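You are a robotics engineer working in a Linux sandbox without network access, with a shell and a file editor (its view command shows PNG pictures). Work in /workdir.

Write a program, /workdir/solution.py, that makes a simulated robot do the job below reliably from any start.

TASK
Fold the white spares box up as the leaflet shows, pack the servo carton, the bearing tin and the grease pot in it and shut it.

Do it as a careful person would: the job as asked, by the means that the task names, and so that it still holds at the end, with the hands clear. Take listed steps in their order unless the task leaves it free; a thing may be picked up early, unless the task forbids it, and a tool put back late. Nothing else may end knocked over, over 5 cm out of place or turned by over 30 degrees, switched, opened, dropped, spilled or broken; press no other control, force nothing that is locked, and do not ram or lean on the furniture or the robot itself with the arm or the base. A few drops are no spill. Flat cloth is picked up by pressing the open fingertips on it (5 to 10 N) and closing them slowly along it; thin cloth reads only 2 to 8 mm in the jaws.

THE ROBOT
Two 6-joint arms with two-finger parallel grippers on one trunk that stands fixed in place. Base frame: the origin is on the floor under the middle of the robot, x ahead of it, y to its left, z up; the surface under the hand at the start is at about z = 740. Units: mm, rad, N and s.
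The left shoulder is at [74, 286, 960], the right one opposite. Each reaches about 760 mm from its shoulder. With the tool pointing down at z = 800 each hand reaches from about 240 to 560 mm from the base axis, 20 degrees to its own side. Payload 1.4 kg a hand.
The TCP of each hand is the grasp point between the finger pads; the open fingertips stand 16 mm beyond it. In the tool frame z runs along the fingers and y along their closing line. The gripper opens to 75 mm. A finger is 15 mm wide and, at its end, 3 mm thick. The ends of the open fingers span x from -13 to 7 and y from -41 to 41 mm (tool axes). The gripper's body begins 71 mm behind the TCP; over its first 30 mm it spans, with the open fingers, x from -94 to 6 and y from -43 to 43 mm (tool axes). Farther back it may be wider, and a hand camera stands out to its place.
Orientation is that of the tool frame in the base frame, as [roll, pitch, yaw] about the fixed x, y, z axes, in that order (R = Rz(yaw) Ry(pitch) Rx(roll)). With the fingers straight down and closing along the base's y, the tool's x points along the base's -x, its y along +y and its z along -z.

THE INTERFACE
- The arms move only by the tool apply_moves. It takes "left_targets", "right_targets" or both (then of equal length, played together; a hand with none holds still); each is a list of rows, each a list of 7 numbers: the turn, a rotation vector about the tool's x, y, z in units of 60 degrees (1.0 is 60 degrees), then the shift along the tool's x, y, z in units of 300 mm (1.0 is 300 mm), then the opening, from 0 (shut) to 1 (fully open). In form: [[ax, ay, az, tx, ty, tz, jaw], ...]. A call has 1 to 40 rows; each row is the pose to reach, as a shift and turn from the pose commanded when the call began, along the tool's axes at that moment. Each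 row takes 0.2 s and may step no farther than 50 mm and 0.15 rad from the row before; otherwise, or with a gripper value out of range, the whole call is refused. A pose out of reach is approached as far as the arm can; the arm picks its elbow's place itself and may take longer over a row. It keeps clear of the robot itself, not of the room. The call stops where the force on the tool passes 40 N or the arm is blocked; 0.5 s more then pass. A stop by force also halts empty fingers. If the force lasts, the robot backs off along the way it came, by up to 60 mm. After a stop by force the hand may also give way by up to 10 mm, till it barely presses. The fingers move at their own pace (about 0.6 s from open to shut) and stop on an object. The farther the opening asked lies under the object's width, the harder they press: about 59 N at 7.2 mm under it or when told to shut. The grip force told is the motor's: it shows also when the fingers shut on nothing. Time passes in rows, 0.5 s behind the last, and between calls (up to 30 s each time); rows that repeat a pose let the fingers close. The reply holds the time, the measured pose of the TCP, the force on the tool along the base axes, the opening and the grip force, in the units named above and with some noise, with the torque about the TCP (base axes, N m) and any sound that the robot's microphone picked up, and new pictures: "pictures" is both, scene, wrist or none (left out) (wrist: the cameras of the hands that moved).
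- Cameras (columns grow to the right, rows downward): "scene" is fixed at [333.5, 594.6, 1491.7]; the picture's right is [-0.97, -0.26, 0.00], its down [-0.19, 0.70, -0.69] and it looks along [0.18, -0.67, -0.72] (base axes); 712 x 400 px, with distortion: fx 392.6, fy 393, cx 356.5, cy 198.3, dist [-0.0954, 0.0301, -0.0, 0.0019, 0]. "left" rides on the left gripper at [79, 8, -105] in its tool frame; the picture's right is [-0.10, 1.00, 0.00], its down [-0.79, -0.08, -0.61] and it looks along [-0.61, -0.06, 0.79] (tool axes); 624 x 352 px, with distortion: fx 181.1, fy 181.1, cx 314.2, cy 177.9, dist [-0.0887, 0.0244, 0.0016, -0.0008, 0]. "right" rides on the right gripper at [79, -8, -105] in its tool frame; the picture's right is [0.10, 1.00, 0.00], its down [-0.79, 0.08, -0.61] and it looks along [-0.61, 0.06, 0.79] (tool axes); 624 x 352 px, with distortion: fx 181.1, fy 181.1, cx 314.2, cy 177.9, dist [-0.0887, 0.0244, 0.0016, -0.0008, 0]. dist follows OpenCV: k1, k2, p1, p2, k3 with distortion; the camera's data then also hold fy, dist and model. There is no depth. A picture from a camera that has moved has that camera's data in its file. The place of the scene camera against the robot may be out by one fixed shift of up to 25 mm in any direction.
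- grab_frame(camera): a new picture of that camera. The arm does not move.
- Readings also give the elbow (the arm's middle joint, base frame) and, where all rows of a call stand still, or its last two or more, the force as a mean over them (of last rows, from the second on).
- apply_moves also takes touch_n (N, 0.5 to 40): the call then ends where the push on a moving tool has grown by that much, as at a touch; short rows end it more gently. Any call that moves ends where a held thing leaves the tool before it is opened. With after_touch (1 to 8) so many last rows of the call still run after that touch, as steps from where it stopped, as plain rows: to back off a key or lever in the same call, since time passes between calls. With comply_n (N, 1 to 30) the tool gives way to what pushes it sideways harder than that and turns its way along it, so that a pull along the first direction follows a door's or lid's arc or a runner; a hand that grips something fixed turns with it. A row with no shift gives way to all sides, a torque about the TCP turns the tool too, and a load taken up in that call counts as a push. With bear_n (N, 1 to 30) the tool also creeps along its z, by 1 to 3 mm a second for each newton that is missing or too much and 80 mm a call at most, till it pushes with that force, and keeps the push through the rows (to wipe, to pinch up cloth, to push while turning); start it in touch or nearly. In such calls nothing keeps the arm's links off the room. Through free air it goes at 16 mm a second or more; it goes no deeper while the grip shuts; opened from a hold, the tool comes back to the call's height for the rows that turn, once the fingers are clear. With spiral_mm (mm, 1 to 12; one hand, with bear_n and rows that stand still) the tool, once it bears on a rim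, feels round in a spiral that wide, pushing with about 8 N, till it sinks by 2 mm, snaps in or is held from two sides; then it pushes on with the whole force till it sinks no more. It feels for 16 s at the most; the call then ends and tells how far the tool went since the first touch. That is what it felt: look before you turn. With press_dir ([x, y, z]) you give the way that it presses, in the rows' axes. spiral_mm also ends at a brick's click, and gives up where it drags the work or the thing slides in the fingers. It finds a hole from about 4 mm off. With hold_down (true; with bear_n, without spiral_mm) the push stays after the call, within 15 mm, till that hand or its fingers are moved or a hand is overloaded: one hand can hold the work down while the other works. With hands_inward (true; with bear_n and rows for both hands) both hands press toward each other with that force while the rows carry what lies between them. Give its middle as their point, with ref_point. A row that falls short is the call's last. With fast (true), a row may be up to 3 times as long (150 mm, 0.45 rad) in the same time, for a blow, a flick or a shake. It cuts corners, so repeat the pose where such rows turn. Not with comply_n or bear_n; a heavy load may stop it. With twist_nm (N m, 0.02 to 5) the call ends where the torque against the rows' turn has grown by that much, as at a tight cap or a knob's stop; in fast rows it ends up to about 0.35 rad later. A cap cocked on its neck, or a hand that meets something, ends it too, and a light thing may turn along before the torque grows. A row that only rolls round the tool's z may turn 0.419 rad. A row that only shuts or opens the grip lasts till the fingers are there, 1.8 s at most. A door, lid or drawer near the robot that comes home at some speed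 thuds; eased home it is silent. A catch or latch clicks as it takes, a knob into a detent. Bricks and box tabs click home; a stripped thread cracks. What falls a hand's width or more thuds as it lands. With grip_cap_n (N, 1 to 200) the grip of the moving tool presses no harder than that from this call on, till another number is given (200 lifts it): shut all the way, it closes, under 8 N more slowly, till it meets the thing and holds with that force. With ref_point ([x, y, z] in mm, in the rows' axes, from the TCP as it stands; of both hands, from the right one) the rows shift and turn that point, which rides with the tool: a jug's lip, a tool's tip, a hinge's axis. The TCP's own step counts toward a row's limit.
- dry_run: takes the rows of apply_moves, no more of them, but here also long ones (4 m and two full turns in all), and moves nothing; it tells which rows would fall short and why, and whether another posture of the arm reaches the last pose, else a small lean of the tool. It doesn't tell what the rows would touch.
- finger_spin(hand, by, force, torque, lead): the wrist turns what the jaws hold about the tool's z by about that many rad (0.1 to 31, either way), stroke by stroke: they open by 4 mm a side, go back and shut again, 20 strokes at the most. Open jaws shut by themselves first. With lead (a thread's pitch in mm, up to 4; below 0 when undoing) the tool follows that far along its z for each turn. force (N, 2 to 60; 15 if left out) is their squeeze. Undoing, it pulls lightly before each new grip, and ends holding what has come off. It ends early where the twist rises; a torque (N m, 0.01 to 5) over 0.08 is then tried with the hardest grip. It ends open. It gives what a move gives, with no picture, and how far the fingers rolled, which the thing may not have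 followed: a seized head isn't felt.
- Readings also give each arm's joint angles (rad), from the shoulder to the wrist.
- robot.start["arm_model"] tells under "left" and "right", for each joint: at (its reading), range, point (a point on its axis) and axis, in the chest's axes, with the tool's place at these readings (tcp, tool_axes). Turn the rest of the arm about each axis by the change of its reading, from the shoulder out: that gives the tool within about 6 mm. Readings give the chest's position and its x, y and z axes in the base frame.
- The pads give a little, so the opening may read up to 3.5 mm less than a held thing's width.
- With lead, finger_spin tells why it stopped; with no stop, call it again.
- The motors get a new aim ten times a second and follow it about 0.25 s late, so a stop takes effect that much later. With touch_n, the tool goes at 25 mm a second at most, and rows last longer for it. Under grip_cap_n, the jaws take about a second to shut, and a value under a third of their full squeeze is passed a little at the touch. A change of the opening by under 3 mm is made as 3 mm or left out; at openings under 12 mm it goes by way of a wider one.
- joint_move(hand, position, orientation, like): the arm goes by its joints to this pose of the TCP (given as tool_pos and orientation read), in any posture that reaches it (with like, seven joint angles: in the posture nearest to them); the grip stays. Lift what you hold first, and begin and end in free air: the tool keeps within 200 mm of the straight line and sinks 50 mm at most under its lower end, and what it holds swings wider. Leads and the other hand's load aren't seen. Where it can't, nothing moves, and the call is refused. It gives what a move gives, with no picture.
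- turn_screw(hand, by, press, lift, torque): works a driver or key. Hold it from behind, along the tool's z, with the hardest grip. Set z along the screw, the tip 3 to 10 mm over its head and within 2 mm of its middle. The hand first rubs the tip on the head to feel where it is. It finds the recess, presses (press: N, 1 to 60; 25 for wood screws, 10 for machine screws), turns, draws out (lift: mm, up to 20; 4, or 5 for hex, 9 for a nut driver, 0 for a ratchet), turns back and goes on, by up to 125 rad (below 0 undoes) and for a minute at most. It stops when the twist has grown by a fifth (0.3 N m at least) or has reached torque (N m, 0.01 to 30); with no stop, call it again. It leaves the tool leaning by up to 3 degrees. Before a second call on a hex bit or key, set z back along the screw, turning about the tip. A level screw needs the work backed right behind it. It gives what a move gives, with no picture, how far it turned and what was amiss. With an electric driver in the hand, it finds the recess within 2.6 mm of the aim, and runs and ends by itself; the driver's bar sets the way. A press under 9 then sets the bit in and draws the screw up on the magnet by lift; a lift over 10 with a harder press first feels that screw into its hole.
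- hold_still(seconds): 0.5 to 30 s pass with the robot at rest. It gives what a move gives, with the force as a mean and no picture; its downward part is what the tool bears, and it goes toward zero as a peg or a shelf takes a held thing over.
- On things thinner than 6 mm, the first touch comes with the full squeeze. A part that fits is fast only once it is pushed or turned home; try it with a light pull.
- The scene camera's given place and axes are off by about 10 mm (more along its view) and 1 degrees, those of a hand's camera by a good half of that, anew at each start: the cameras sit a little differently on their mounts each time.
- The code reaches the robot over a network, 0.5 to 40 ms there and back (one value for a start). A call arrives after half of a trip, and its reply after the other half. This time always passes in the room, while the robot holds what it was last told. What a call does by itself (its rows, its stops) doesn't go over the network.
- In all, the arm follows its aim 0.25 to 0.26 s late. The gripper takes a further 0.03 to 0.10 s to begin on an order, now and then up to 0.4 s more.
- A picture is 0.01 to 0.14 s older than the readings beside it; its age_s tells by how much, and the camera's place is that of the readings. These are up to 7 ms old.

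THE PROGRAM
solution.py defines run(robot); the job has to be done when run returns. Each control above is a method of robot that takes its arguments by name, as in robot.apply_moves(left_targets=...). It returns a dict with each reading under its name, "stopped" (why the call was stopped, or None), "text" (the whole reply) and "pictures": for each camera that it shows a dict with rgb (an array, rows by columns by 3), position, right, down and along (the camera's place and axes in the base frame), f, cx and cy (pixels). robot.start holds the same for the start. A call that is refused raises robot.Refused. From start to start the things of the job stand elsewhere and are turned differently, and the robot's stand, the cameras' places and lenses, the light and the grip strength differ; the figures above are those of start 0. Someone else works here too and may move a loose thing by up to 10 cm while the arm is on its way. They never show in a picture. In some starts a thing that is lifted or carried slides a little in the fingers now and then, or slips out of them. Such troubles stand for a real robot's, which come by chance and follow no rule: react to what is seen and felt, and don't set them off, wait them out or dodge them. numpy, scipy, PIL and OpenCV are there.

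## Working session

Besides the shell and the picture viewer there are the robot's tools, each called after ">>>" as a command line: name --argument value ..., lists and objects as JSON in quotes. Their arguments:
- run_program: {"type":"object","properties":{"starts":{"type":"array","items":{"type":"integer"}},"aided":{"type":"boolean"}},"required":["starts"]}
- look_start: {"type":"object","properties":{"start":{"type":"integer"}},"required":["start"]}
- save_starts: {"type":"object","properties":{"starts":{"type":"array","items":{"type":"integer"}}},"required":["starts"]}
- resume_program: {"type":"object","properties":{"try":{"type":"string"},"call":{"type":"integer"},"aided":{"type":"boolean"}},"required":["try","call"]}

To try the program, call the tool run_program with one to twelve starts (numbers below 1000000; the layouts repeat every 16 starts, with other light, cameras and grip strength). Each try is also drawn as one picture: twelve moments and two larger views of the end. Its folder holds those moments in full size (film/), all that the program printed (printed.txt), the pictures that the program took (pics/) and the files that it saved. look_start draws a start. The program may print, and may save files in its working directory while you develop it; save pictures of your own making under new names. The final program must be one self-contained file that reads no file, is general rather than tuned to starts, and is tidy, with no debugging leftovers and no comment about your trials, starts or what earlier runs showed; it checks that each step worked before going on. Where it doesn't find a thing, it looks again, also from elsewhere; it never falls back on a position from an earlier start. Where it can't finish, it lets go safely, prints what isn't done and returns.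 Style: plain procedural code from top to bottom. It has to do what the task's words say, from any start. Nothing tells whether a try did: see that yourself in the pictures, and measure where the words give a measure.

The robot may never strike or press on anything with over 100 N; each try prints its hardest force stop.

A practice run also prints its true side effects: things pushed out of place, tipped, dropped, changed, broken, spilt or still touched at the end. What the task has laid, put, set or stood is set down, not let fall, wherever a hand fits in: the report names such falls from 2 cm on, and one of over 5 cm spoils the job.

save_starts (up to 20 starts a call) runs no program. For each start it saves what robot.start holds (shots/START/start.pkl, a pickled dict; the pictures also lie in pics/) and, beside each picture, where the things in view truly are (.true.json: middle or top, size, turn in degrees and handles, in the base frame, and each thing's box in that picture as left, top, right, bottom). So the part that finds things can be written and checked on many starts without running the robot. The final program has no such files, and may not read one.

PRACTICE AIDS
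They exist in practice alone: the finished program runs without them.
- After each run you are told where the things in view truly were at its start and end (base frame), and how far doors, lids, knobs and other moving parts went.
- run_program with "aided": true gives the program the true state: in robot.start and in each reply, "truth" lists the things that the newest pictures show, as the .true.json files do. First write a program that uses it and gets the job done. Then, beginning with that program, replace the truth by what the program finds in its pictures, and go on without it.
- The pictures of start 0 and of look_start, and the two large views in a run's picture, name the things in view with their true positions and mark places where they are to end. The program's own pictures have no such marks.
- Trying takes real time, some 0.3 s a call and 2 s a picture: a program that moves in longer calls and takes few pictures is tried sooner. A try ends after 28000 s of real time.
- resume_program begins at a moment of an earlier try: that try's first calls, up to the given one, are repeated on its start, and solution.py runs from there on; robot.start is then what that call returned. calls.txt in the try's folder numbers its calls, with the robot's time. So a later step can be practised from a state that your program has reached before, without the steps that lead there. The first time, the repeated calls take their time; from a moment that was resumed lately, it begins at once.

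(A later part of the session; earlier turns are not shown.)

```bash
cd /workdir && cat dev/core.py
```

```text
"""Fold the spares box, pack the three parts and shut it.

Lengths are in mm.  The box frame has its origin on the table under the middle
of the floor panel, y toward the lid and z up.  A hand's pose is the middle of
its fingertips and the tool's axes.
"""
import re

import cv2
import numpy as np
from scipy.spatial.transform import Rotation

HANDS = ("left", "right")
SIDE = {"left": 1, "right": -1}
TABLE = 740.0
CARD = 3.0
TIP = 16.0
JAW = 75.0
DOWN = np.diag([-1.0, 1.0, -1.0])
UP = np.array([0.0, 0.0, 1.0])
JOINTS = [0, 1, 3, 4, 5, 6]
DEADBAND = np.array([5.0, 12.0, 10.0, 7.0, 6.0, 9.0]) / 1000
STIFFNESS = np.array([76.0, 76.0, 76.0, 10.7, 10.7, 10.0]) * 1000
FLEX = 0.07
MOST_LEAD = 88.0

# What the program knows: the robot, the arms' state and the filter's estimate.
S = {}


class Trouble(Exception):
    """A step did not work."""


# ---------------------------------------------------------------- geometry

def vec(*values):
    return np.array(values, float)


def rot(turn):
    return cv2.Rodrigues(np.asarray(turn, float))[0]


def rotvec(matrix):
    return Rotation.from_matrix(matrix).as_rotvec()


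def about(axis, degrees):
    return rot(np.eye(3)["xyz".index(axis)] * np.radians(degrees))


def unit(v):
    return v / (np.linalg.norm(v, axis=-1, keepdims=True) + 1e-12)


def blank_panels():
    """The die-cut blank: name -> (parent, point on the crease, outward way, outline)."""
    def strip(half0, y0, half1, y1):
        return [(-half0, y0), (half0, y0), (half1, y1), (-half1, y1)]

    panels = {
        "floor": (None, None, None, strip(91.5, -74.1, 91.5, 74.1)),
        "front": ("floor", (0, -74.1), (0, -1), strip(90.7, -74.1, 90.7, -125)),
        "top": ("front", (0, -125), (0, -1), strip(88.4, -125, 88.4, -132)),
        "inner": ("top", (0, -132), (0, -1), strip(88.2, -132, 85.3, -180.5)),
        "back": ("floor", (0, 74.1), (0, 1), strip(90.5, 74.1, 90.5, 125.1)),
        "lid": ("back", (0, 125.1), (0, 1), strip(87.2, 125.1, 87.2, 262.6)),
        "flap": ("lid", (0, 262.6), (0, 1), strip(81.3, 262.6, 70, 306)),
    }
    for s, tag in ((-1, "-"), (1, "+")):
        wall = [(91.5, -70.7), (142, -70.7), (142, 70.7), (91.5, 70.7)]
        ear = [(93.6, 70.7), (140, 70.7), (140, 111.5), (131, 129.7), (93.6, 129.7)]
        wing = [(87.2, 131), (100, 136.5), (113.5, 152), (128.5, 179.5), (128.5, 240), (87.2, 257)]
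        tab = [(32, -180.5), (67, -180.5), (66, -184), (33, -184)]
        panels["side" + tag] = ("floor", (91.5 * s, 0), (s, 0), [(x * s, y) for x, y in wall])
        for e, end in ((-1, "front"), (1, "back")):
            panels[end + " ear" + tag] = ("side" + tag, (117 * s, 70.7 * e), (0, e),
                                          [(x * s, y * e) for x, y in ear])
        panels["wing" + tag] = ("lid", (87.2 * s, 194), (s, 0), [(x * s, y) for x, y in wing])
        panels["tab" + tag] = ("inner", None, None, [(x * s, y) for x, y in tab])
    for name, (parent, point, way, outline) in panels.items():
        outline = np.array(outline, float)
        if cv2.contourArea(outline.astype(np.float32), oriented=True) < 0:
            outline = outline[::-1]
        panels[name] = (parent, point, way, outline)
    return panels


PANELS = blank_panels()
CREASES = [name for name in PANELS if PANELS[name][1] is not None]

# Places in the filter's state.  An arm has joint offsets, joint sag and its camera's mount.
ARM = {"left": 0, "right": 18}
SCENE, BOX, FOLD = 36, 42, 48
SHAKE = FOLD + len(CREASES)
STATES = SHAKE + 6


def box_frame(x=None):
    x = S["x"] if x is None else x
    return x[BOX:BOX + 3] + UP * TABLE, rot([x[BOX + 3], x[BOX + 4], 0]) @ rot(UP * x[BOX + 5])


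def fold(name):
    return float(np.degrees(S["x"][FOLD + CREASES.index(name)]))


def panel_frames(x):
    """Per panel (origin, axes) that take the flat blank's coordinates to the base frame."""
    origin, axes = box_frame(x)
    frames = {"floor": (origin + axes[:, 2] * CARD / 2, axes)}
    for name, (parent, point, way, _) in PANELS.items():
        if parent is not None:
            origin, axes = frames[parent]
            if point is not None:
                turn = rot(np.cross(vec(*way, 0), UP) * x[FOLD + CREASES.index(name)])
                pivot = vec(*point, 0)
                origin, axes = origin + axes @ (pivot - turn @ pivot), axes @ turn
            frames[name] = (origin, axes)
    return frames


# -------------------------------------------------------------- kinematics

def forward(hand, q):
    """Fingertip place, tool axes, and each joint's axis and point."""
    model = S["model"][hand]
    turn, shift, axes, points = np.eye(3), np.zeros(3), [], []
    for axis, point, angle in zip(model["axes"], model["points"], q - model["at"]):
        axes.append(turn @ axis)
        points.append(turn @ point + shift)
        step = rot(axis * angle)
        shift = shift + turn @ (point - step @ point)
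        turn = turn @ step
    return turn @ model["tip"] + shift, turn @ model["tool"], np.array(axes), np.array(points)


def inverse(hand, tip, tool, q):
    """Joint angles for a pose, and by how much (mm) they miss it within the joints' range."""
    low, high = S["model"][hand]["range"].T
    for _ in range(40):
        now, axes_now, axes, points = forward(hand, q)
        error = np.r_[tip - now, 150 * rotvec(tool @ axes_now.T)]
        if np.abs(error).max() < 0.02:
            break
        jac = np.vstack([np.cross(axes, now - points).T, 150 * axes.T])
        step = np.linalg.solve(jac.T @ jac + 10 * np.eye(6), jac.T @ error)
        q = np.clip(q + step * min(1.0, 0.3 / np.abs(step).max()), low, high)
    return q, float(np.linalg.norm(error))


def sag_levers(hand, q):
    """How the hand's weight loads each joint, in dm about its usual lever."""
    tip, tool, axes, points = forward(hand, q)
    levers = np.cross(axes, tip + tool @ vec(-40, 0, -110) - points)[:, 2]
    return (levers - vec(0, -400, -280, 0, 0, 0)) / 100


def true_joints(hand, q, x=None):
    x = S["x"] if x is None else x
    k = ARM[hand]
    return q + x[k:k + 6] + x[k + 6:k + 12] * sag_levers(hand, q)


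def motor_joints(hand, tip, tool, q):
    """The readings at which the hand truly has this pose, and how far (mm) it falls short."""
    miss = 0.0
    for _ in range(2):
        off_tip, off_tool = forward(hand, true_joints(hand, q))[:2]
        read_tip, read_tool = forward(hand, q)[:2]
        q, miss = inverse(hand, tip + read_tip - off_tip, read_tool @ off_tool.T @ tool, q)
    off = true_joints(hand, q) - q
    for _ in range(2):
        now, axes_now, axes, points = forward(hand, q + off)
        jac = np.vstack([np.cross(axes, now - points).T, 150 * axes.T])
        error = np.r_[tip - now, 150 * rotvec(tool @ axes_now.T)]
        if miss < 1:
            q = q + np.linalg.solve(jac.T @ jac + 10 * np.eye(6), jac.T @ error)
    return q, miss


def read_pose(hand, reply):
    tool = Rotation.from_euler("xyz", reply[hand + "_orientation"]).as_matrix()
    return np.array(reply[hand + "_tool_pos"]) + tool[:, 2] * TIP, tool


def read_joints(hand, reply=None):
    reply = reply or S["reply"]
    rough = np.array(reply[hand + "_joint angles"])[JOINTS]
    fine, miss = inverse(hand, *read_pose(hand, reply), rough)
    return fine if miss < 1 and np.abs(fine - rough).max() < 0.02 else rough


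def wrench(load):
    """A force, or a force and a moment (N mm), as six numbers."""
    return np.r_[load, np.zeros(6 - len(load))]


def wind_up(hand, q, load):
    """How far the motors' aims must lie ahead for the fingertips to exert a load."""
    tip, _, axes, points = forward(hand, q)
    return np.hstack([np.cross(axes, tip - points), axes]) @ wrench(load) / STIFFNESS


def hand_pose(hand):
    """Where the hand truly is."""
    q = read_joints(hand)
    return forward(hand, true_joints(hand, q) - FLEX * wind_up(hand, q, S["push"][hand]))[:2]


def aimed_pose(hand):
    """Where the hand was last sent."""
    return (*forward(hand, true_joints(hand, S["aim"][hand]))[:2], S["jaw"][hand], wrench(S["push"][hand]))


def begin(robot):
    start = robot.start
    S.update(robot=robot, reply=start, model={}, aim={}, sent={}, jaw={}, drift={}, push={}, mount={})
    for hand in HANDS:
        model, chest = start["arm_model"][hand], np.array(start["chest position"])
        tool = Rotation.from_matrix(np.array(model["tool_axes"]).T).as_matrix()
        S["model"][hand] = {
            "at": np.array(model["at"])[JOINTS], "axes": unit(np.array(model["axis"])[JOINTS]),
            "points": np.array(model["point"])[JOINTS] + chest, "tool": tool,
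            "tip": np.array(model["tcp"]) + chest + tool[:, 2] * TIP,
            "range": np.array(model["range"])[JOINTS] + vec(0.09, -0.09)}
        S["aim"][hand] = read_joints(hand)
        S["sent"][hand] = read_pose(hand, start)
        S["jaw"][hand] = start[hand + "_opening"]
        S["drift"][hand] = np.zeros(6)
        S["push"][hand] = np.zeros(3)
    arm = [0.03, 0.04, 0.04, 0.06, 0.04, 0.03, 1e-5, 0.006, 0.006, 0.01, 0.01, 0.005, 6, 4, 7, 0.01, 0.01, 0.01]
    spread = arm + arm + [20] * 3 + [0.02] * 3 + [40, 40, 0.2, 0.001, 0.001, 0.1] + [0.004] * len(CREASES) + [1] * 6
    S["x"], S["cov"] = np.zeros(STATES), np.diag(np.square(spread))


# ------------------------------------------------------------------ motion
# A pose is (fingertips' middle, tool axes, jaw opening, force that the tips exert).

def tool_axes(heading, lean=(0, 0)):
    """Fingers down, the hand's bulk toward heading (degrees), the tips swung toward lean (degrees)."""
    return rot(np.cross(-UP, np.radians(vec(*lean, 0)))) @ about("z", heading) @ DOWN


def home_joints(hand, tip):
    """A posture from which the usual solution for a pose is found."""
    out = tip - S["model"][hand]["points"][0]
    return vec(np.arctan2(out[1], out[0]) * S["model"][hand]["axes"][0][2], 0.8, 1.3, 0.9, 1.57, 0)


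def reachable(hand, pose):
    """The pose, leaned outward as little as the arm needs to get there."""
    tip, tool = pose[:2]
    out = unit((tip - S["model"][hand]["points"][0]) * vec(1, 1, 0))
    for lean in range(0, 66, 3):
        leaned = rot(np.cross(-UP, out) * np.radians(lean)) @ tool
        q, miss = motor_joints(hand, tip, leaned, home_joints(hand, tip))
        if miss < 1 and q[3] < S["model"][hand]["range"][3, 1] - 0.04:
            return (tip, leaned, *pose[2:])
    raise Trouble("the %s hand does not reach %s" % (hand, np.round(tip)))


def joints_for(hand, pose, q):
    q, miss = motor_joints(hand, pose[0], pose[1], q)
    if miss > 3:
        raise Trouble("the %s hand does not reach %s" % (hand, np.round(pose[0])))
    return q


def row(sent, pose, jaw):
    (tip0, tool0), (tip, tool) = sent, pose
    shift = tool0.T @ (tip - tool[:, 2] * TIP - tip0 + tool0[:, 2] * TIP) / 300
    turn = rotvec(tool0.T @ tool) / (np.pi / 3)
    return [float(v) for v in (*turn, *shift, np.clip(jaw / JAW, 0, 1))]


def resync(hand):
    """After a move fell short: make the commanded pose a known one again."""
    tip, tool = read_pose(hand, S["reply"])
    try:
        S["reply"] = S["robot"].joint_move(
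            hand=hand, position=[float(v) for v in tip - tool[:, 2] * TIP],
            orientation=[float(v) for v in Rotation.from_matrix(tool).as_euler("xyz")])
    except S["robot"].Refused:
        pass
    S["sent"][hand], S["aim"][hand] = (tip, tool), read_joints(hand)
    S["drift"][hand], S["push"][hand] = np.zeros(6), np.zeros(3)


def play(tracks, slips=3, **options):
    """Run rows of (joints, jaw, force), leading the soft and sticky joints by what they need."""
    steps = {}
    for hand, track in tracks.items():
        before, drift, steps[hand] = S["aim"][hand], S["drift"][hand], []
        for q, jaw, force in track:
            drift = np.clip(drift + (q - before) / (0.25 * DEADBAND), -1, 1)
            lead = drift * DEADBAND + (1 + FLEX) * wind_up(hand, q, force)
            steps[hand].append((forward(hand, q + lead)[:2], jaw, q, drift, force))
            before = q
    for first in range(0, max(map(len, steps.values())), 40):
        batch = {hand: steps[hand][first:first + 40] for hand in steps}
        rows = {hand + "_targets": [row(S["sent"][hand], pose, jaw) for pose, jaw, *_ in batch[hand]]
                for hand in steps}
        reply = S["reply"] = S["robot"].apply_moves(**rows, **options)
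        for hand in steps:
            S["sent"][hand], S["jaw"][hand], S["aim"][hand], S["drift"][hand], S["push"][hand] = batch[hand][-1]
        note("move", reply)
        short = [str(value) for key, value in reply.items() if "out of reach" in key]
        if reply["stopped"] or short:
            held = {hand: (S["aim"][hand], S["jaw"][hand], S["push"][hand]) for hand in HANDS}
            for hand in HANDS if reply["stopped"] else steps:
                resync(hand)
            slipped = re.search(r"row (\d+).*left the tool", reply["stopped"] or "")
            if not slipped or not slips:
                raise Trouble("a move ended early: %s" % (reply["stopped"] or short[0]))
            return play(resumed(tracks, first + int(slipped[1]) - 1, held), slips - 1)


def resumed(tracks, index, held):
    """Tracks that go on from a row after a stop has made both arms go slack."""
    count = max(map(len, tracks.values()))
    index, rest = min(index, count - 1), {}
    for hand in HANDS:
        track = tracks.get(hand, [held[hand]] * count)[index:]
        (q, jaw, force), start = track[0], S["aim"][hand]
        rest[hand] = [(start + f * (q - start), jaw, f * force) for f in np.linspace(0, 1, 9)[1:-1]] + track
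    return rest


def move(paths, step=30.0, rest=0, **options):
    """Take each hand in straight lines through its poses, at most step mm to a row."""
    now = {hand: aimed_pose(hand) for hand in paths}
    tracks = {hand: [(S["aim"][hand],)] for hand in paths}
    for i in range(max(map(len, paths.values()))):
        goal = {hand: path[min(i, len(path) - 1)] for hand, path in paths.items()}
        goal = {hand: (*pose[:3], wrench(pose[3])) for hand, pose in goal.items()}
        turns = {hand: rotvec(now[hand][1].T @ goal[hand][1]) for hand in paths}
        count = 1
        for hand in paths:
            shift, turn = np.linalg.norm(goal[hand][0] - now[hand][0]), np.linalg.norm(turns[hand])
            change = goal[hand][3] - now[hand][3]
            push = np.linalg.norm(change[:3]) + np.linalg.norm(change[3:]) / 200
            count = max(count, shift / step, shift / 40 + turn / 1.5 + push / 3.5, turn / 0.11 + push / 3.5,
                        turn * 60 / step)
        count = int(np.ceil(count - 1e-6))
        for hand in paths:
            for f in np.arange(1, count + 1) / count:
                tip, jaw, force = (now[hand][k] + f * (goal[hand][k] - now[hand][k]) for k in (0, 2, 3))
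                q = joints_for(hand, (tip, now[hand][1] @ rot(f * turns[hand])), tracks[hand][-1][0])
                lead = np.linalg.norm(forward(hand, q + wind_up(hand, q, force))[0] - forward(hand, q)[0])
< truncated lines 352-386 >
...t"].apply_moves(**rows)
        S["sent"][hand], S["drift"][hand] = pose, lead / DEADBAND
        note("settle", S["reply"])


# ------------------------------------------------------------------ vision

def camera_pose(camera, shot, x):
    """Place and axes (columns: right, down, along) of a camera, with its errors applied."""
    if camera == "scene":
        place = shot["position"] + x[SCENE:SCENE + 3]
        axes = rot(x[SCENE + 3:SCENE + 6]) @ np.array([shot["right"], shot["down"], shot["along"]]).T
        return place, axes
    k = ARM[camera] + 12
    tip, tool = forward(camera, true_joints(camera, shot["joints"], x))[:2]
    tip, tool = tip + x[SHAKE:SHAKE + 3], rot(x[SHAKE + 3:]) @ tool
    place, axes = S["mount"][camera]
    return tip + tool @ (place + x[k:k + 3]), tool @ rot(x[k + 3:k + 6]) @ axes


def project(shot, pose, points):
    local = (points - pose[0]) @ pose[1]
    depth = np.maximum(local[..., 2], 1.0)
    u, v = local[..., 0] / depth, local[..., 1] / depth
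    k1, k2, p1, p2, k3 = shot.get("dist", np.zeros(5))
    r = np.minimum(u * u + v * v, 9.0)
    gain = 1 + r * (k1 + r * (k2 + r * k3))
    return np.stack([shot["f"] * (u * gain + 2 * p1 * u * v + p2 * (r + 2 * u * u)) + shot["cx"],
                     shot.get("fy", shot["f"]) * (v * gain + p1 * (r + 2 * v * v) + 2 * p2 * u * v) + shot["cy"]], -1)


def sample(image, pixels, border=cv2.BORDER_REPLICATE):
    pixels = pixels.astype(np.float32)
    return cv2.remap(image, pixels[..., 0], pixels[..., 1], cv2.INTER_LINEAR, borderMode=border)


def snap(camera):
    reply = S["robot"].grab_frame(camera=camera)
    shot = dict(reply["pictures"][camera], camera=camera)
    shot["smooth"] = cv2.GaussianBlur(shot["rgb"].astype(np.float32), (0, 0), 0.7)
    if camera != "scene":
        readings = reply if camera + "_tool_pos" in reply else S["reply"]
        shot["joints"] = read_joints(camera, readings)
        if camera not in S["mount"]:
            tip, tool = read_pose(camera, readings)
            axes = Rotation.from_matrix(np.array([shot["right"], shot["down"], shot["along"]]).T).as_matrix()
            S["mount"][camera] = (tool.T @ (shot["position"] - tip), tool.T @ axes)
    note("snap", reply, shot)
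    return shot


def warmth(colour):
    return (colour[..., 0] - colour[..., 2]) / (colour[..., 0] + colour[..., 2] + 1)


def first_panel(frames, eye, points):
    """Along each ray from the eye through a point: share of the way to the nearest card."""
    nearest = np.full(len(points), np.inf)
    for name, (origin, axes) in frames.items():
        start, rays = (eye - origin) @ axes, (points - eye) @ axes
        share = -start[2] / np.where(np.abs(rays[:, 2]) < 1e-9, 1e-9, rays[:, 2])
        hits = start[:2] + share[:, None] * rays[:, :2]
        outline = PANELS[name][3]
        sides = unit(np.roll(outline, -1, 0) - outline)
        gaps = hits[:, None] - outline
        inside = (sides[:, 0] * gaps[..., 1] - sides[:, 1] * gaps[..., 0] > -0.3).all(1) & (share > 0)
        nearest = np.where(inside, np.minimum(nearest, share), nearest)
    return nearest


def outline_points(spacing=5.0):
    """Points along every panel's edges: panel, place, way along the edge."""
    names, places, ways = [], [], []
    for name, (_, _, _, outline) in PANELS.items():
        for a, b in zip(outline, np.roll(outline, -1, 0)):
            length = np.linalg.norm(b - a)
            count = int((length - 4) / spacing)
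            for i in range(count):
                names.append(name)
                places.append(vec(*(a + (b - a) * (2 + (i + 0.5) / count * (length - 4)) / length), 0))
                ways.append(vec(*(b - a) / length, 0))
    return np.array(names), np.array(places), np.array(ways)


EDGE_PANEL, EDGE_PLACE, EDGE_WAY = outline_points()


def silhouette(shot, x):
    """The card's outline against the table as the camera should see it."""
    frames, pose = panel_frames(x), camera_pose(shot["camera"], shot, x)
    points, ways, outs = np.zeros((3, len(EDGE_PLACE), 3))
    facing = np.zeros(len(EDGE_PLACE))
    for name, (origin, axes) in frames.items():
        own = EDGE_PANEL == name
        height = (pose[0] - origin) @ axes[:, 2]
        points[own] = origin + (EDGE_PLACE[own] + UP * np.sign(height) * CARD / 2) @ axes.T
        ways[own] = EDGE_WAY[own] @ axes.T
        outs[own] = np.cross(EDGE_WAY[own], UP) @ axes.T
        facing[own] = abs(height)
    pixels = project(shot, pose, points)
    slope = np.stack([project(shot, pose, points + 0.1 * d) - pixels for d in np.eye(3)], -1) / 0.1
    along = np.einsum("nij,nj->ni", slope, ways)
    normals = unit(along[:, ::-1] * vec(1, -1))
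    normals *= np.sign(np.einsum("ni,nij,nj->n", normals, slope, outs))[:, None]
    gains = np.einsum("ni,nij->nj", normals, slope)
    scale = np.linalg.norm(gains, axis=1) + 1e-9
    distance = np.linalg.norm(points - pose[0], axis=1)
    height, width = shot["rgb"].shape[:2]
    keep = ((points - pose[0]) @ pose[1][:, 2] > 0.42 * distance) & (facing > 0.1 * distance)
    keep &= (pixels > 3).all(1) & (pixels < vec(width - 4, height - 4)).all(1)
    across = gains / scale[:, None]
    for gap in (2.5 + 0.5 / scale, 3.0 + 2.5 / scale):
        keep &= np.isinf(first_panel(frames, pose[0], points + across * gap[:, None]))
    weights = np.minimum(1.0, np.linalg.norm(along, axis=1) * 5 / 4)
    return {"panels": EDGE_PANEL[keep], "points": points[keep], "pixels": pixels[keep], "normals": normals[keep],
            "gains": gains[keep], "weights": weights[keep], "frames": frames, "pose": pose}


def edge_jacobian(shot, x, view):
    """How far each outline point moves across its edge (px) for a change of each state."""
    points, gains, camera = view["points"], view["gains"], shot["camera"]
    jac = np.zeros((len(points), STATES))

    def turning(pivot):
        return np.cross(points - pivot, gains)

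    jac[:, BOX:BOX + 3], jac[:, BOX + 3:BOX + 6] = gains, turning(box_frame(x)[0])
    for name in set(view["panels"]):
        own, part = view["panels"] == name, name
        while part != "floor":
            parent, point, way, _ = PANELS[part]
            if point is not None:
                origin, axes = view["frames"][parent]
                axis = axes @ np.cross(vec(*way, 0), UP)
                jac[own, FOLD + CREASES.index(part)] = turning(origin + axes @ vec(*point, 0))[own] @ axis
            part = parent
    eye = view["pose"][0]
    if camera == "scene":
        jac[:, SCENE:SCENE + 3], jac[:, SCENE + 3:SCENE + 6] = -gains, -turning(eye)
    else:
        k = ARM[camera]
        tip, tool, axes, pivots = forward(camera, true_joints(camera, shot["joints"], x))
        jac[:, k:k + 6] = -np.stack([turning(pivot) @ axis for axis, pivot in zip(axes, pivots)], 1)
        jac[:, k + 6:k + 12] = jac[:, k:k + 6] * sag_levers(camera, shot["joints"])
        jac[:, k + 12:k + 15], jac[:, k + 15:k + 18] = -gains @ tool, -turning(eye) @ tool
        jac[:, SHAKE:SHAKE + 3], jac[:, SHAKE + 3:] = -gains, -turning(tip)
    return jac


def edge_strength(shot, view, offsets):
    """Per outline point and offset (px): how much it looks like card giving way to table."""
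    colours = sample(shot["smooth"], view["pixels"][:, None] + offsets[None, :, None] * view["normals"][:, None])
    blue, warm = np.log(colours[..., 2] + 15), warmth(colours)
    drop = colours[:, 3:-7, 2] - colours[:, 7:-3, 2]
    browner = warm[:, 10:] - warm[:, :-10]
    fits = (browner > 0.07) & (blue[:, :-10] - blue[:, 10:] > 0.12)
    return offsets[5:-5], drop / (colours[:, :-10, 2] + 15), fits


def find_edges(shot, view, reach):
    """Offset (px) of the best edge within reach of each outline point, and whether there is one."""
    widest = np.ceil(reach.max())
    offsets, drop, fits = edge_strength(shot, view, np.arange(-widest - 3, widest + 3.1, 0.5))
    score = np.minimum(drop, 0.3 + 0.1 * drop) * fits * (np.abs(offsets) <= reach[:, None])
    score = score * (1 - 0.3 * (offsets / reach[:, None]) ** 2)
    score[:, 1:-1] *= (drop[:, 1:-1] >= drop[:, :-2]) & (drop[:, 1:-1] >= drop[:, 2:])
    best, rows = np.argmax(score[:, 1:-1], 1) + 1, np.arange(len(score))
    before, peak, after = (drop[rows, best + i] for i in (-1, 0, 1))
    fine = np.clip(0.25 * (before - after) / np.minimum(before - 2 * peak + after, -1e-6), -0.25, 0.25)
    return offsets[best] + fine, score[rows, best] > 0.06


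def loosen(index, spread, value=None):
    """Tell the filter that a state may have changed (and what it is likely to be now)."""
    S["cov"][index, index] += spread ** 2
    if value is not None:
        S["x"][index] = value


def loosen_box(shift, degrees):
    for index, spread in ((BOX, shift), (BOX + 1, shift), (BOX + 5, np.radians(degrees))):
        loosen(index, spread)


def expect(name, degrees, spread):
    loosen(FOLD + CREASES.index(name), np.radians(spread), np.radians(degrees))


def fit(shot, start=None):
    """Fit the filter's estimate to the card's outline in a picture: (state, covariance, matches, points)."""
    prior, cov = S["x"].copy(), S["cov"].copy()
    prior[SHAKE:] = 0
    cov[SHAKE:], cov[:, SHAKE:] = 0, 0
    cov[SHAKE:, SHAKE:] = np.diag(np.square([0.8, 0.8, 0.8, 0.004, 0.004, 0.004]))
    x, known, after = (prior if start is None else start).copy(), np.linalg.inv(cov), cov
    good = found = np.zeros(0, bool)
    for limit in (30, 22, 15, 10, 6, 4, 3, 2.5):
        view = silhouette(shot, x)
        if len(view["points"]) < 5:
            return prior, cov, 0, 0
        jac = edge_jacobian(shot, x, view)
        reach = np.clip(2 + 2.5 * np.sqrt(np.einsum("ni,ij,nj->n", jac, cov, jac)), 2.5, limit)
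        offsets, found = find_edges(shot, view, reach)
        change = np.zeros(STATES)
        for _ in range(5):
            misfit = offsets - jac @ change
            weights = found * view["weights"] / (1 + (misfit / (0.35 * reach)) ** 2) ** 2 / (0.4 + 0.1 * reach) ** 2
            after = np.linalg.inv(known + jac.T @ (weights[:, None] * jac))
            change = after @ (jac.T @ (weights * offsets) + known @ (prior - x))
        x = x + change
        good = found & (np.abs(offsets - jac @ change) < 1.0)
    return x, (after + after.T) / 2, int(good.sum()), len(found)


def look(*cameras):
    """Take pictures and update the estimate; gives the number of outline points that matched."""
    total = 0
    for camera in cameras:
        shot = snap(camera)
        x, cov, matches, points = fit(shot)
        if matches >= 12:
            S["x"], S["cov"] = x, cov
            total += matches
        note("fit", None, shot, matches, points)
    return total


def top_view(shot, x, xs, ys, height):
    """The picture as seen from above, for a level plane; rows run along x, columns along y."""
    grid = np.stack([*np.meshgrid(xs, ys, indexing="ij"), np.full((len(xs), len(ys)), height)], -1)
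    pose = camera_pose(shot["camera"], shot, x)
    pixels = project(shot, pose, grid)
    pixels[unit(grid - pose[0]) @ pose[1][:, 2] < 0.42] = -9
    return sample(shot["smooth"], pixels, cv2.BORDER_CONSTANT)


def match_blank(shot, yaws):
    """Search the table for the flat blank: (x, y, yaw, score)."""
    cell, half = 4.0, 90
    xs, ys = np.arange(-260, 1000, cell), np.arange(-700, 900, cell)
    view = top_view(shot, S["x"], xs, ys, TABLE + CARD)
    warm, bright = warmth(view), view[..., 0] > 55
    middle = bright & (np.abs(xs - 450) < 200)[:, None] & (np.abs(ys - 50) < 400)
    if middle.sum() < 500:
        return 0.0, 0.0, 0.0, 0.0
    split = (np.percentile(warm[middle], 8) + np.percentile(warm[middle], 85)) / 2
    card = (np.clip((split - warm) / 0.05, -1, 1) * bright).astype(np.float32)
    best = (0.0, 0.0, 0.0, -1.0)
    for yaw in yaws:
        shape = np.zeros((2 * half + 1,) * 2, np.uint8)
        for _, _, _, outline in PANELS.values():
            corners = outline @ rot(UP * yaw)[:2, :2].T / cell + half
            cv2.fillPoly(shape, [np.round(corners[:, ::-1] * 16).astype(np.int32)], 1, shift=4)
        shape = cv2.morphologyEx(shape, cv2.MORPH_CLOSE, np.ones((3, 3)))
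        rim = shape - cv2.erode(shape, np.ones((11, 11)))
        ring = cv2.dilate(shape, np.ones((11, 11))) - shape
        pattern = (0.3 * shape / shape.sum() + 0.25 * rim / rim.sum() - 0.45 * ring / ring.sum()).astype(np.float32)
        _, score, _, (j, i) = cv2.minMaxLoc(cv2.matchTemplate(card, pattern, cv2.TM_CCORR))
        if score > best[3]:
            best = (xs[i + half], ys[j + half], yaw, score)
    return best


def acquire(shot, found):
    """Fit a picture in which the flat blank was found at (x, y, yaw) by the camera's present estimate."""
    x, cov = S["x"], S["cov"]
    guess = x.copy()
    guess[[BOX, BOX + 1, BOX + 5]] = found[0], found[1], x[BOX + 5] + wrap(found[2] - x[BOX + 5])
    x, cov, matches, points = fit(shot, guess)
    note("fit", None, dict(shot, x=x), matches, points)
    if matches < 60:
        return False
    S["x"], S["cov"] = x, cov
    return True


def wrap(angle):
    return (angle + np.pi) % (2 * np.pi) - np.pi


def find_fingertips(shot):
    """Pixels of the two open fingertips in a hand camera's picture, or None."""
    place, axes = S["mount"][shot["camera"]]
    red, tips = shot["smooth"][..., 0], []
    for side in (-1, 1):
        u, v = np.round(project(shot, (place, axes), vec(4.5, side * 38.5, 0))).astype(int)
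        patch = cv2.resize(red[v - 22:v + 38, u - 24:u + 24], None, fx=4, fy=4, interpolation=cv2.INTER_LINEAR)
        dark, light = np.percentile(patch[-40:], 12), np.percentile(patch[:80], 30)
        if light < 1.6 * dark:
            return None
        _, labels, stats, _ = cv2.connectedComponentsWithStats((patch < (dark + light) / 2).astype(np.uint8))
        if len(stats) < 2:
            return None
        rows, columns = np.nonzero(labels == 1 + np.argmax(stats[1:, cv2.CC_STAT_AREA]))
        end = columns[rows < rows.min() + 8]
        if rows.min() < 8 or np.ptp(end) > 36:
            return None
        tips.append(((end.mean() + 0.5) / 4 - 0.5 + u - 24, rows.min() / 4 - 0.5 + v - 22))
    return np.array(tips)


def fit_mount(shot, tips):
    """Correct a hand camera's mount so that the open fingertips are where it sees them."""
    hand = shot["camera"]
    k, (place, axes) = ARM[hand] + 12, S["mount"][hand]
    ends = np.array([vec(4.5, side * (S["reply"][hand + "_opening"] / 2 + 1.2), 0) for side in (-1, 1)])

    def seen(x):
        return project(shot, (place + x[k:k + 3], rot(x[k + 3:k + 6]) @ axes), ends).ravel()

    prior, x, cov = S["x"], S["x"].copy(), S["cov"]
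    for _ in range(3):
        jac = np.zeros((4, STATES))
        for i in range(k, k + 6):
            jac[:, i] = (seen(x + 1e-4 * np.eye(STATES)[i]) - seen(x)) / 1e-4
        gain = cov @ jac.T @ np.linalg.inv(jac @ cov @ jac.T + np.diag([0.3, 0.6, 0.3, 0.6]) ** 2)
        x = prior + gain @ (tips.ravel() - seen(x) + jac @ (x - prior))
    S["x"], S["cov"] = x, cov - gain @ jac @ cov
```

```bash
cd /workdir && sed -n 345,392p dev/core.py; cat dev/job.py
```

```text
                        turn * 60 / step)
        count = int(np.ceil(count - 1e-6))
        for hand in paths:
            for f in np.arange(1, count + 1) / count:
                tip, jaw, force = (now[hand][k] + f * (goal[hand][k] - now[hand][k]) for k in (0, 2, 3))
                q = joints_for(hand, (tip, now[hand][1] @ rot(f * turns[hand])), tracks[hand][-1][0])
                lead = np.linalg.norm(forward(hand, q + wind_up(hand, q, force))[0] - forward(hand, q)[0])
                tracks[hand].append((q, jaw, force * MOST_LEAD / max(lead, MOST_LEAD)))
        now = goal
    play({hand: track[1:] + track[-1:] * rest for hand, track in tracks.items()}, **options)


def travel(paths):
    """Take each hand through its poses in free air, by its joints."""
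    tracks = {}
    for hand, path in paths.items():
        q, jaw, tracks[hand] = S["aim"][hand], S["jaw"][hand], []
        for pose in path:
            goal = joints_for(hand, pose, home_joints(hand, pose[0]))
            shares = np.linspace(0, 1, 41)
            way = [forward(hand, q + f * (goal - q))[:2] for f in shares]
            rows = np.cumsum([0] + [max(np.linalg.norm(b[0] - a[0]) / 38, np.linalg.norm(rotvec(a[1].T @ b[1])) / 0.115)
                                    + 1e-6 for a, b in zip(way, way[1:])])
            for f in np.interp(np.linspace(0, rows[-1], int(np.ceil(rows[-1])) + 1)[1:], rows, shares):
                tracks[hand].append((q + f * (goal - q), jaw + f * (pose[2] - jaw), np.zeros(3)))
            q, jaw = goal, pose[2]
    count = max(map(len, tracks.values()))
    play({hand: track + track[-1:] * (count - len(track)) for hand, track in tracks.items()})


def settle(hand, within=1.0):
    """In free air: nudge the joints that friction left off their aim."""
    for _ in range(3):
        aim, q = S["aim"][hand], read_joints(hand)
        if np.linalg.norm(forward(hand, aim)[0] - forward(hand, q)[0]) < within:
            return
        lead = S["drift"][hand] * DEADBAND
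        off = aim - q
        lead = np.where(np.abs(off) < 0.001, lead, np.where(off * lead > 0, lead + off, np.sign(off) * DEADBAND * 0.9))
        pose = forward(hand, aim + lead)[:2]
        rows = {hand + "_targets": [row(S["sent"][hand], pose, S["jaw"][hand])] * 2}
        S["reply"] = S["robot"].apply_moves(**rows)
        S["sent"][hand], S["drift"][hand] = pose, lead / DEADBAND
        note("settle", S["reply"])


# ------------------------------------------------------------------ vision



# ------------------------------------------------------------ the job's poses
# Poses are given about the box: x away from the robot, y toward the lid, z up.  Where the
# lid points to the right, everything is mirrored and the hands change roles.

def plan_frame(place=None):
    x, y, yaw = S["x"][[BOX, BOX + 1, BOX + 5]] if place is None else place
    return vec(x, y, TABLE), rot(UP * yaw) @ np.diag([S["mirror"], 1, 1])


def at(x, y, z, heading, lean=(0, 0), jaw=0.0, force=(0, 0, 0), pad=0, frame=None):
    """A hand's pose; with pad (1 or -1) the place is that of one finger."""
    origin, axes = frame or plan_frame()
    tool = tool_axes(heading, lean)
    tip = origin + axes @ (vec(x, y, z) - tool[:, 1] * pad * jaw / 2)
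    return tip, axes @ tool * vec(1, np.linalg.det(axes), 1), jaw, axes @ vec(*force)


def in_box(point):
    origin, axes = plan_frame()
    return (point - origin) @ axes


def panel(name, side):
    """The name of the far (1) or near (-1) one of a pair of panels."""
    return name + ("+" if side * S["mirror"] > 0 else "-")


def easy(hand, point, turn=0.0, lean=(0, 0), jaw=JAW):
    """A pose over a point of the base frame that comes easily to the arm."""
    out = point - S["model"][hand]["points"][0]
    return reachable(hand, (point, tool_axes(np.degrees(np.arctan2(out[1], out[0])) + turn, lean), jaw, np.zeros(3)))


def raised(hand, pose, height, jaw=None):
    """The pose at another height over the table, with no force."""
    return reachable(hand, (vec(*pose[0][:2], TABLE + height), pose[1], pose[2] if jaw is None else jaw, np.zeros(3)))


def parked(hand):
    return easy(hand, vec(330, 340 * SIDE[hand], TABLE + 150))


def park(*hands):
    travel({hand: [parked(hand)] for hand in hands})


# ------------------------------------------------------------------ folding

FINGERS = np.array([(x, side * y, -h) for h in range(0, 41, 2) for side in (-1, 1)
                    for y in [2 + 0.105 * h] for x in (min(5 + 0.3 * h, 7), -4 - 0.8 * h)], float)


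def hold(hand, x, y, heading, lean, force=16.0):
    """Press the floor panel to the table with closed fingers."""
    pose = reachable(hand, at(x, y, CARD + 1, heading, lean))
    travel({hand: [raised(hand, pose, 75)]})
    move({hand: [raised(hand, pose, 10), raised(hand, pose, -3), raised(hand, pose, -4), (*pose[:3], -UP * force)]})


def lift_off(*hands, height=75):
    """Stop pushing and go straight up."""
    move({hand: [(*aimed_pose(hand)[:3], np.zeros(3)), raised(hand, aimed_pose(hand), height)] for hand in hands})


def brace(hand, force):
    """The pose in which the holding hand also takes a sideways force."""
    tip, tool, jaw, push = aimed_pose(hand)
    return tip, tool, jaw, push[:3] * UP + force[:3] * vec(1, 1, 0)


def pushed_to(hand, name):
    """How far the closed fingers have folded a panel (degrees), their lever, and the way they fold it."""
    tip, tool = hand_pose(hand)
    parent, point, way, outline = PANELS[name]
    origin, axes = panel_frames(S["x"])[parent]
    local = (tip + FINGERS @ tool.T - origin) @ axes
    out = (local[:, :2] - point) @ way
    lever = np.hypot(out, local[:, 2])
    flat = local[:, :2] + np.outer(lever - out, way)
    gaps = np.array([cv2.pointPolygonTest(outline.astype(np.float32), tuple(p), True) for p in flat])
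    angle = np.arctan2(local[:, 2], out) + CARD / 2 / lever
    best = np.argmax(np.where(gaps > -1, angle, -9))
    if gaps[best] <= -1:
        raise Trouble("the fingers missed the " + name)
    normal = axes @ vec(*(-np.sin(angle[best]) * vec(*way)), np.cos(angle[best]))
    return np.degrees(angle[best]), lever[best], normal


def pry(hand, other, crease, way, length, heading, lean, force, degrees=38):
    """Raise a flat panel a little, by the friction of a finger's pad on its cut edge."""
    way, tool = vec(*way, 0), tool_axes(heading, lean)
    pad = np.sign(tool[:, 1] @ way)

    def pose(out, z, inward=0.0, up=0.0):
        return at(*(vec(*crease, z) + way * out), heading, lean, 56, UP * up - way * inward, pad)

    def finger():
        place = in_box(hand_pose(hand)[0]) + tool[:, 1] * pad * 28 - vec(*crease, 0)
        return place @ way, place[2]

    travel({hand: [raised(hand, pose(length + 9, 0), 75)]})
    move({hand: [pose(length + 9, 14), pose(length + 9, 5), pose(length + 9, 0), pose(length + 9, 0, 0, -4)]}, rest=1)
    say("  down", np.array(finger()), S["reply"][hand + "_force"])
    move({hand: [pose(length, 0, 4, -4), pose(length, 0, force, -4)],
          other: [aimed_pose(other), brace(other, -0.5 * pose(0, 0, force)[3])]}, step=4, rest=1)
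    say("  edge", np.array(finger()), S["reply"][hand + "_force"])
    ground, top = finger()[1], length * np.sin(np.radians(degrees))
    for rise in range(8, int(top) + 36, 8):
        z = min(rise, top)
        move({hand: [pose(np.sqrt(length ** 2 - z ** 2), z, force * (1 - 0.25 * z / top), 1 + 0.25 * (rise - z))]}, step=4, rest=1)
        if finger()[1] - ground > top - 3:
            break
    tsay("  pried %s %s %d" % (np.round(finger(), 1), S["reply"][hand + "_force"], rise), None)
    move({hand: [(*aimed_pose(hand)[:3], np.zeros(3)), pose(length + 8, top + 8)],
          other: [brace(other, np.zeros(3))]}, step=10)
    tsay("  freed", None)


def fold_over(hand, other, crease, way, length, heading, lean, moment, end):
    """Pry a flat panel up and bend it to an angle from which it springs back to about upright."""
    pry(hand, other, crease, way, length, heading, lean, 8.5)
    way, lever = vec(*way, 0), length - 17

    def pose(out, z, inward=0.0, up=0.0):
        return at(*(vec(*crease, z) + way * out), heading, lean, 0, UP * up - way * inward)

    def bent(degrees, share=1.0):
        c, s = np.cos(np.radians(degrees)), np.sin(np.radians(degrees))
        if degrees < 90:
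            return pose(length * c, max(length * s - 17, 4), 5.5, 2 * c)
        return pose(lever * c + 2 * s, lever * s + 1.5 - 1.5 * c, *(share * moment / lever * vec(s, c)))

    def go(label, *poses, rest=1):
        move({hand: list(poses)}, step=8, rest=rest)
        place = in_box(hand_pose(hand)[0]) - vec(*crease, 0)
        tsay("  %s %s F%s" % (label, np.round([place @ way, place[2]]), np.round(S["reply"][hand + "_force"] @ plan_frame()[1])), None)

    go("up", pose(length + 12, 25), pose(length + 10, 3), pose(length - 3, 3), pose(length - 5, 4, 3, 2), bent(40), bent(65), bent(90))
    go("over", *[bent(a) for a in np.linspace(110, end, 4)], rest=8)
    go("off", bent(end, 0), bent(120, 0), pose(0, lever + 4), pose(10, 75))


def fold_side(side):
    hand, other = (S["lid hand"], S["front hand"])[::side]
    S["tag"] = panel("side", side)
    hold(other, -55 * side, -15 * side, -70, (14 * side, 12 * side))
    fold_over(hand, other, (91.5 * side, 0), (side, 0), 50.5, -90 * side, (-8 * side, -12 * side), 200, 140)
    expect(panel("side", side), 77, 8)
    inspect(other)


def ready(hand):
    """The pose in which a hand waits over its own end of the box."""
    end = 1 if hand == S["lid hand"] else -1
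    return reachable(hand, at(10, 150 * end, 110, 0, (0, -12 * end), JAW))


def inspect(holder):
    """Take both hands back and look at the box."""
    worker = HANDS[holder == "left"]
    travel({worker: [ready(worker)]})
    lift_off(holder, height=85)
    travel({holder: [ready(holder)]})
    loosen_box(2, 1)
    look(*HANDS)
    cheat()


def swing(hand, pose, reached, angle, end, lever, effort):
    """Push a panel round its crease in steps, each as hard as the last one showed to be needed."""
    most = 2.5 * effort
    for _ in range(14):
        aim = min(angle + 24, end)
        move({hand: [pose(aim, effort)]}, step=10, rest=1)
        angle = reached()
        tsay("    aim %.0f got %.0f effort %.1f" % (aim, angle, effort), None)
        if angle > end - 5:
            return
        effort = np.clip(effort + 0.08 * lever * np.radians(aim - angle), 0, most)
    raise Trouble("a panel does not go round")


def fold_ear(hand, name, side, end):
    """Start an ear with a twist between the fingers, which spares its wall, and push it round."""
    cheat()
    hinge = 91.5 + 42 / np.tan(np.radians(fold(panel("side", side))))
    first, lean = (-85 if side < 0 and end < 0 else -90 * end), (0, -8 * end)
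    pad = side * np.sign(tool_axes(first)[0, 1])

    def pose(degrees, force=0.0, jaw=36, lever=47, z=33, pad=pad):
        c, s = np.cos(np.radians(degrees)), np.sin(np.radians(degrees))
        heading = first + side * end * min(1.25 * degrees, 65)
        return reachable(hand, at((hinge - lever * s) * side, (70.7 + lever * c) * end, z, heading, lean, jaw,
                                  (-force * side * c, -force * end * s, 0), pad))

    def reached():
        tip, tool = hand_pose(hand)
        x, y, _ = in_box(tip + tool[:, 1] * pad * S["mirror"] * 18)
        return np.degrees(np.arctan2(hinge - x * side, y * end - 70.7)) % 360

    travel({hand: [raised(hand, pose(0, 0, 54, 38, pad=0), 80)]})
    look(hand)
    move({hand: [pose(0, 0, 54, 38, z=80, pad=0), pose(0, 0, 54, 38, pad=0)]})
    move({hand: [pose(0, 0, 9, 38, pad=0)] * 3 + [pose(a, 0, 9, 38, pad=0) for a in (17, 35, 52)]}, step=12, rest=1)
    tsay("  twisted", None)
    move({hand: [pose(56, 1.2, 9, 40), pose(62, 1.2, 22, 43), pose(68, 1.2)]}, step=6)
    swing(hand, pose, reached, 68, 126, 46, 1.2)
    move({hand: [pose(120), pose(95), pose(65), pose(65, z=80)]})
    tsay("  in", None)
    expect(name, 76, 8)


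def fold_ears(end):
    hand, other = (S["lid hand"], S["front hand"])[::end]
    hold(other, -12, -45 * end, 0, (0, 28 * end))
    for side in (-1, 1):
        S["tag"] = name = panel("back ear" if end > 0 else "front ear", side)
        fold_ear(hand, name, side, end)
    inspect(other)


def fold_front():
    hand, other = S["front hand"], S["lid hand"]
    S["tag"] = "front"
    hold(other, -14, 25, 0, (0, -25))
    pry(hand, other, (0, -74.1), (0, -1), 106.4, 0, (0, 14), 6.5, 48)

    def pose(y, z, forward=0.0, up=0.0, lean=14, jaw=0):
        return reachable(hand, at(-6, y, z, 0, (0, lean), jaw, (0, forward, up), 1))

    def go(*poses, rest=1):
        move({hand: list(poses)}, step=10, rest=rest)
        tip, tool = hand_pose(hand)
        tsay("  %s F%s j%.0f" % (np.round(in_box(tip + tool[:, 1] * S["mirror"] * S["jaw"][hand] / 2)), np.round(S["reply"][hand + "_force"] @ plan_frame()[1]), S["reply"][hand + "_opening"]), None)

    def lifted(degrees):
        c, s = np.cos(np.radians(degrees)), np.sin(np.radians(degrees))
        return pose(-70 - 104 * c, 104 * s - 20, 3.7, 2 * c)

    go(pose(-200, 55), pose(-198, 12), pose(-174, 12), lifted(25), lifted(45), lifted(65))
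    go(lifted(85), lifted(100))
    checkpoint("front up")
    roll()


def steer(hand, poses, within=3.0, most=5.0, tries=3):
    """Follow poses against a load, adding the force that each miss shows to be lacking."""
    extra = np.zeros(3)
    for tip, tool, jaw, force in poses:
        for _ in range(tries):
            move({hand: [(tip, tool, jaw, force + extra)]}, step=8, rest=1)
            miss = tip - hand_pose(hand)[0]
            now, _, axes, points = forward(hand, S["aim"][hand])
            levers = np.cross(axes, now - points)
            tsay("  miss %s F%s j%.0f" % (np.round(miss @ plan_frame()[1]), np.round((force + extra) @ plan_frame()[1], 1), S["reply"][hand + "_opening"]), None)
            extra = extra + 0.8 * np.linalg.solve(levers.T @ (levers / STIFFNESS[:, None]), miss)
            extra *= min(1.0, most / (np.linalg.norm(extra) + 1e-9))
            if np.linalg.norm(miss) < within:
                break


def roll():
    hand, other = S["front hand"], S["lid hand"]
    S["tag"] = "roll"
    hold(other, -14, 25, 0, (0, -25))

    def pose(wall, bend, forward, down, lean, jaw=None, off=0):
        a, b, c = np.radians([wall, wall + 0.55 * bend, wall + bend])
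        y, z = (vec(-74.1, 1.5) + 50.9 * vec(-np.cos(a), np.sin(a)) + 7 * vec(-np.cos(b), np.sin(b))
                + 38 * vec(-np.cos(c), np.sin(c)) - (1.5 + off) * vec(np.sin(c), np.cos(c)))
        jaw = min(JAW, (y + 77) / np.cos(np.radians(lean))) if jaw is None else jaw
        return reachable(hand, at(-6, y, z, 0, (0, lean), jaw, (0, forward, -down), 1))

    first = pose(51, 52, 0, 0, 25, 0, 15)
    travel({hand: [raised(hand, first, 125)]})
    move({hand: [first]})
    steer(hand, [pose(62, 56, 0.7, 0.5, 22, 0), pose(76, 64, 1, 1.5, 20, 40), pose(86, 78, 0.6, 3.5, 20, 72), pose(88, 92, 0, 5, 20, 72)], 4)
    snap("scene"), snap(hand), snap(other)
    checkpoint("level")
    steer(hand, [pose(82, 105, -1, 5.5, 20, 66), pose(84, 120, -0.5, 6, 17), pose(87, 135, 0, 6, 12), pose(88, 150, 0, 5, 6), pose(90, 165, 0, 3, 0)], 4, tries=2)
    snap("scene"), snap(hand), snap(other)
    move({hand: [pose(90, 178, 0, 0, 0, 0)]}, step=3, rest=5)
    tsay("squeezed %s" % S["reply"][hand + "_opening"], None)
    move({hand: [pose(90, 150, 0, 0, 0, 45)]}, rest=3)
    lift_off(hand, height=80)
    inspect(other)
    snap("scene")
    tsay("rolled", None)
    checkpoint("rolled")


# --------------------------------------------------------------- getting ready

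def find_blank():
    for hand in HANDS:
        resync(hand)
    park(*HANDS)
    shot = snap("scene")
    found = match_blank(shot, np.radians(np.arange(0, 360, 4)))
    S["x"][[BOX, BOX + 1, BOX + 5]] = found[0], found[1], wrap(found[2])
    if not acquire(shot, found):
        raise Trouble("the flat box was not found")
    S["mirror"] = 1 if np.cos(S["x"][BOX + 5]) > 0 else -1
    S["lid hand"], S["front hand"] = HANDS[::S["mirror"]]


def survey(hand, views):
    """Look at the flat blank from some sides, to learn where the hand truly is."""
    for i, (x, y, z, turn, lean) in enumerate(views):
        side = SIDE[hand]
        travel({hand: [easy(hand, box_frame()[0] + vec(x, y * side, z), turn * side, (0, lean * side))]})
        shot = snap(hand)
        if i == 0:
            tips = find_fingertips(shot)
            if tips is not None:
                fit_mount(shot, tips)
            say(hand, tips is not None, acquire(shot, match_blank(shot, S["x"][BOX + 5] + np.radians(np.arange(-12, 13, 3)))))
        else:
            x, cov, matches, points = fit(shot)
            say(hand, matches, points, "tip change", forward(hand, true_joints(hand, shot["joints"], x))[0] - hand_pose(hand)[0], "box", x[BOX:BOX + 2])
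            S["x"], S["cov"] = x, cov
            note("fit", None, shot, matches, points)
    park(hand)


def drag_blank(goal):
    """Slide the flat blank to (x, y, yaw) with a fingertip of each hand on it."""
    start = S["x"][[BOX, BOX + 1, BOX + 5]]
    change = np.r_[goal[:2] - start[:2], wrap(goal[2] - start[2])]
    spots = {}
    for hand, y in ((S["front hand"], -155), (S["lid hand"], 200)):
        middle = at(0, y, 0, 0, frame=plan_frame(start + change / 2))[0]
        spots[hand] = (np.clip(400 - middle[0], -55, 55), y)

    def pose(hand, share, z, force=0.0):
        frame = plan_frame(start + share * change)
        point, ahead = (at(*spots[hand], z, 0, frame=f)[0] for f in (frame, plan_frame(start + (share + 0.01) * change)))
        return (*easy(hand, point, jaw=0)[:3], force * (0.5 * unit(ahead - point) - UP))

    travel({hand: [pose(hand, 0, 50)] for hand in HANDS})
    move({hand: [pose(hand, 0, 12), (*pose(hand, 0, CARD)[:3], -5 * UP)] for hand in HANDS}, rest=1)
    tsay("down %s" % [np.round(hand_pose(h)[0] - aimed_pose(h)[0]) for h in HANDS], None)
    for f in (0.25, 0.5, 0.75, 1):
        move({hand: [pose(hand, f, CARD, 5)] for hand in HANDS}, step=12, rest=1)
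        tsay("drag %s %s" % (np.round((start + f * change) * vec(1, 1, 57.3)), [np.round(hand_pose(h)[0] - aimed_pose(h)[0]) for h in HANDS]), None)
    lift_off(*HANDS, height=50)
    S["x"][[BOX, BOX + 1, BOX + 5]] = start + change
    loosen_box(25, 8)
    park(*HANDS)
    shot = snap("scene")
    acquire(shot, match_blank(shot, S["x"][BOX + 5] + np.radians(np.arange(-30, 31, 3))))
    tsay("dragged %s" % np.round(S["x"][[BOX, BOX + 1, BOX + 5]] * vec(1, 1, 57.3)), None)


VIEWS = [(-10, 0, 150, 0, 0), (40, 20, 70, 40, 0), (-20, -50, 70, -50, -15), (20, 40, 90, 70, -20)]


def work_place(x=380.0):
    return vec(x, 30 * S["mirror"], np.radians(20 if S["mirror"] > 0 else 160))


def folds():
    fold_side(1)
    checkpoint("far")
    folds1()


def folds1():
    fold_side(-1)
    checkpoint("sides")
    folds2()


def folds2():
    fold_ears(1)
    fold_ears(-1)
    checkpoint("ears")
    fold_front()
```

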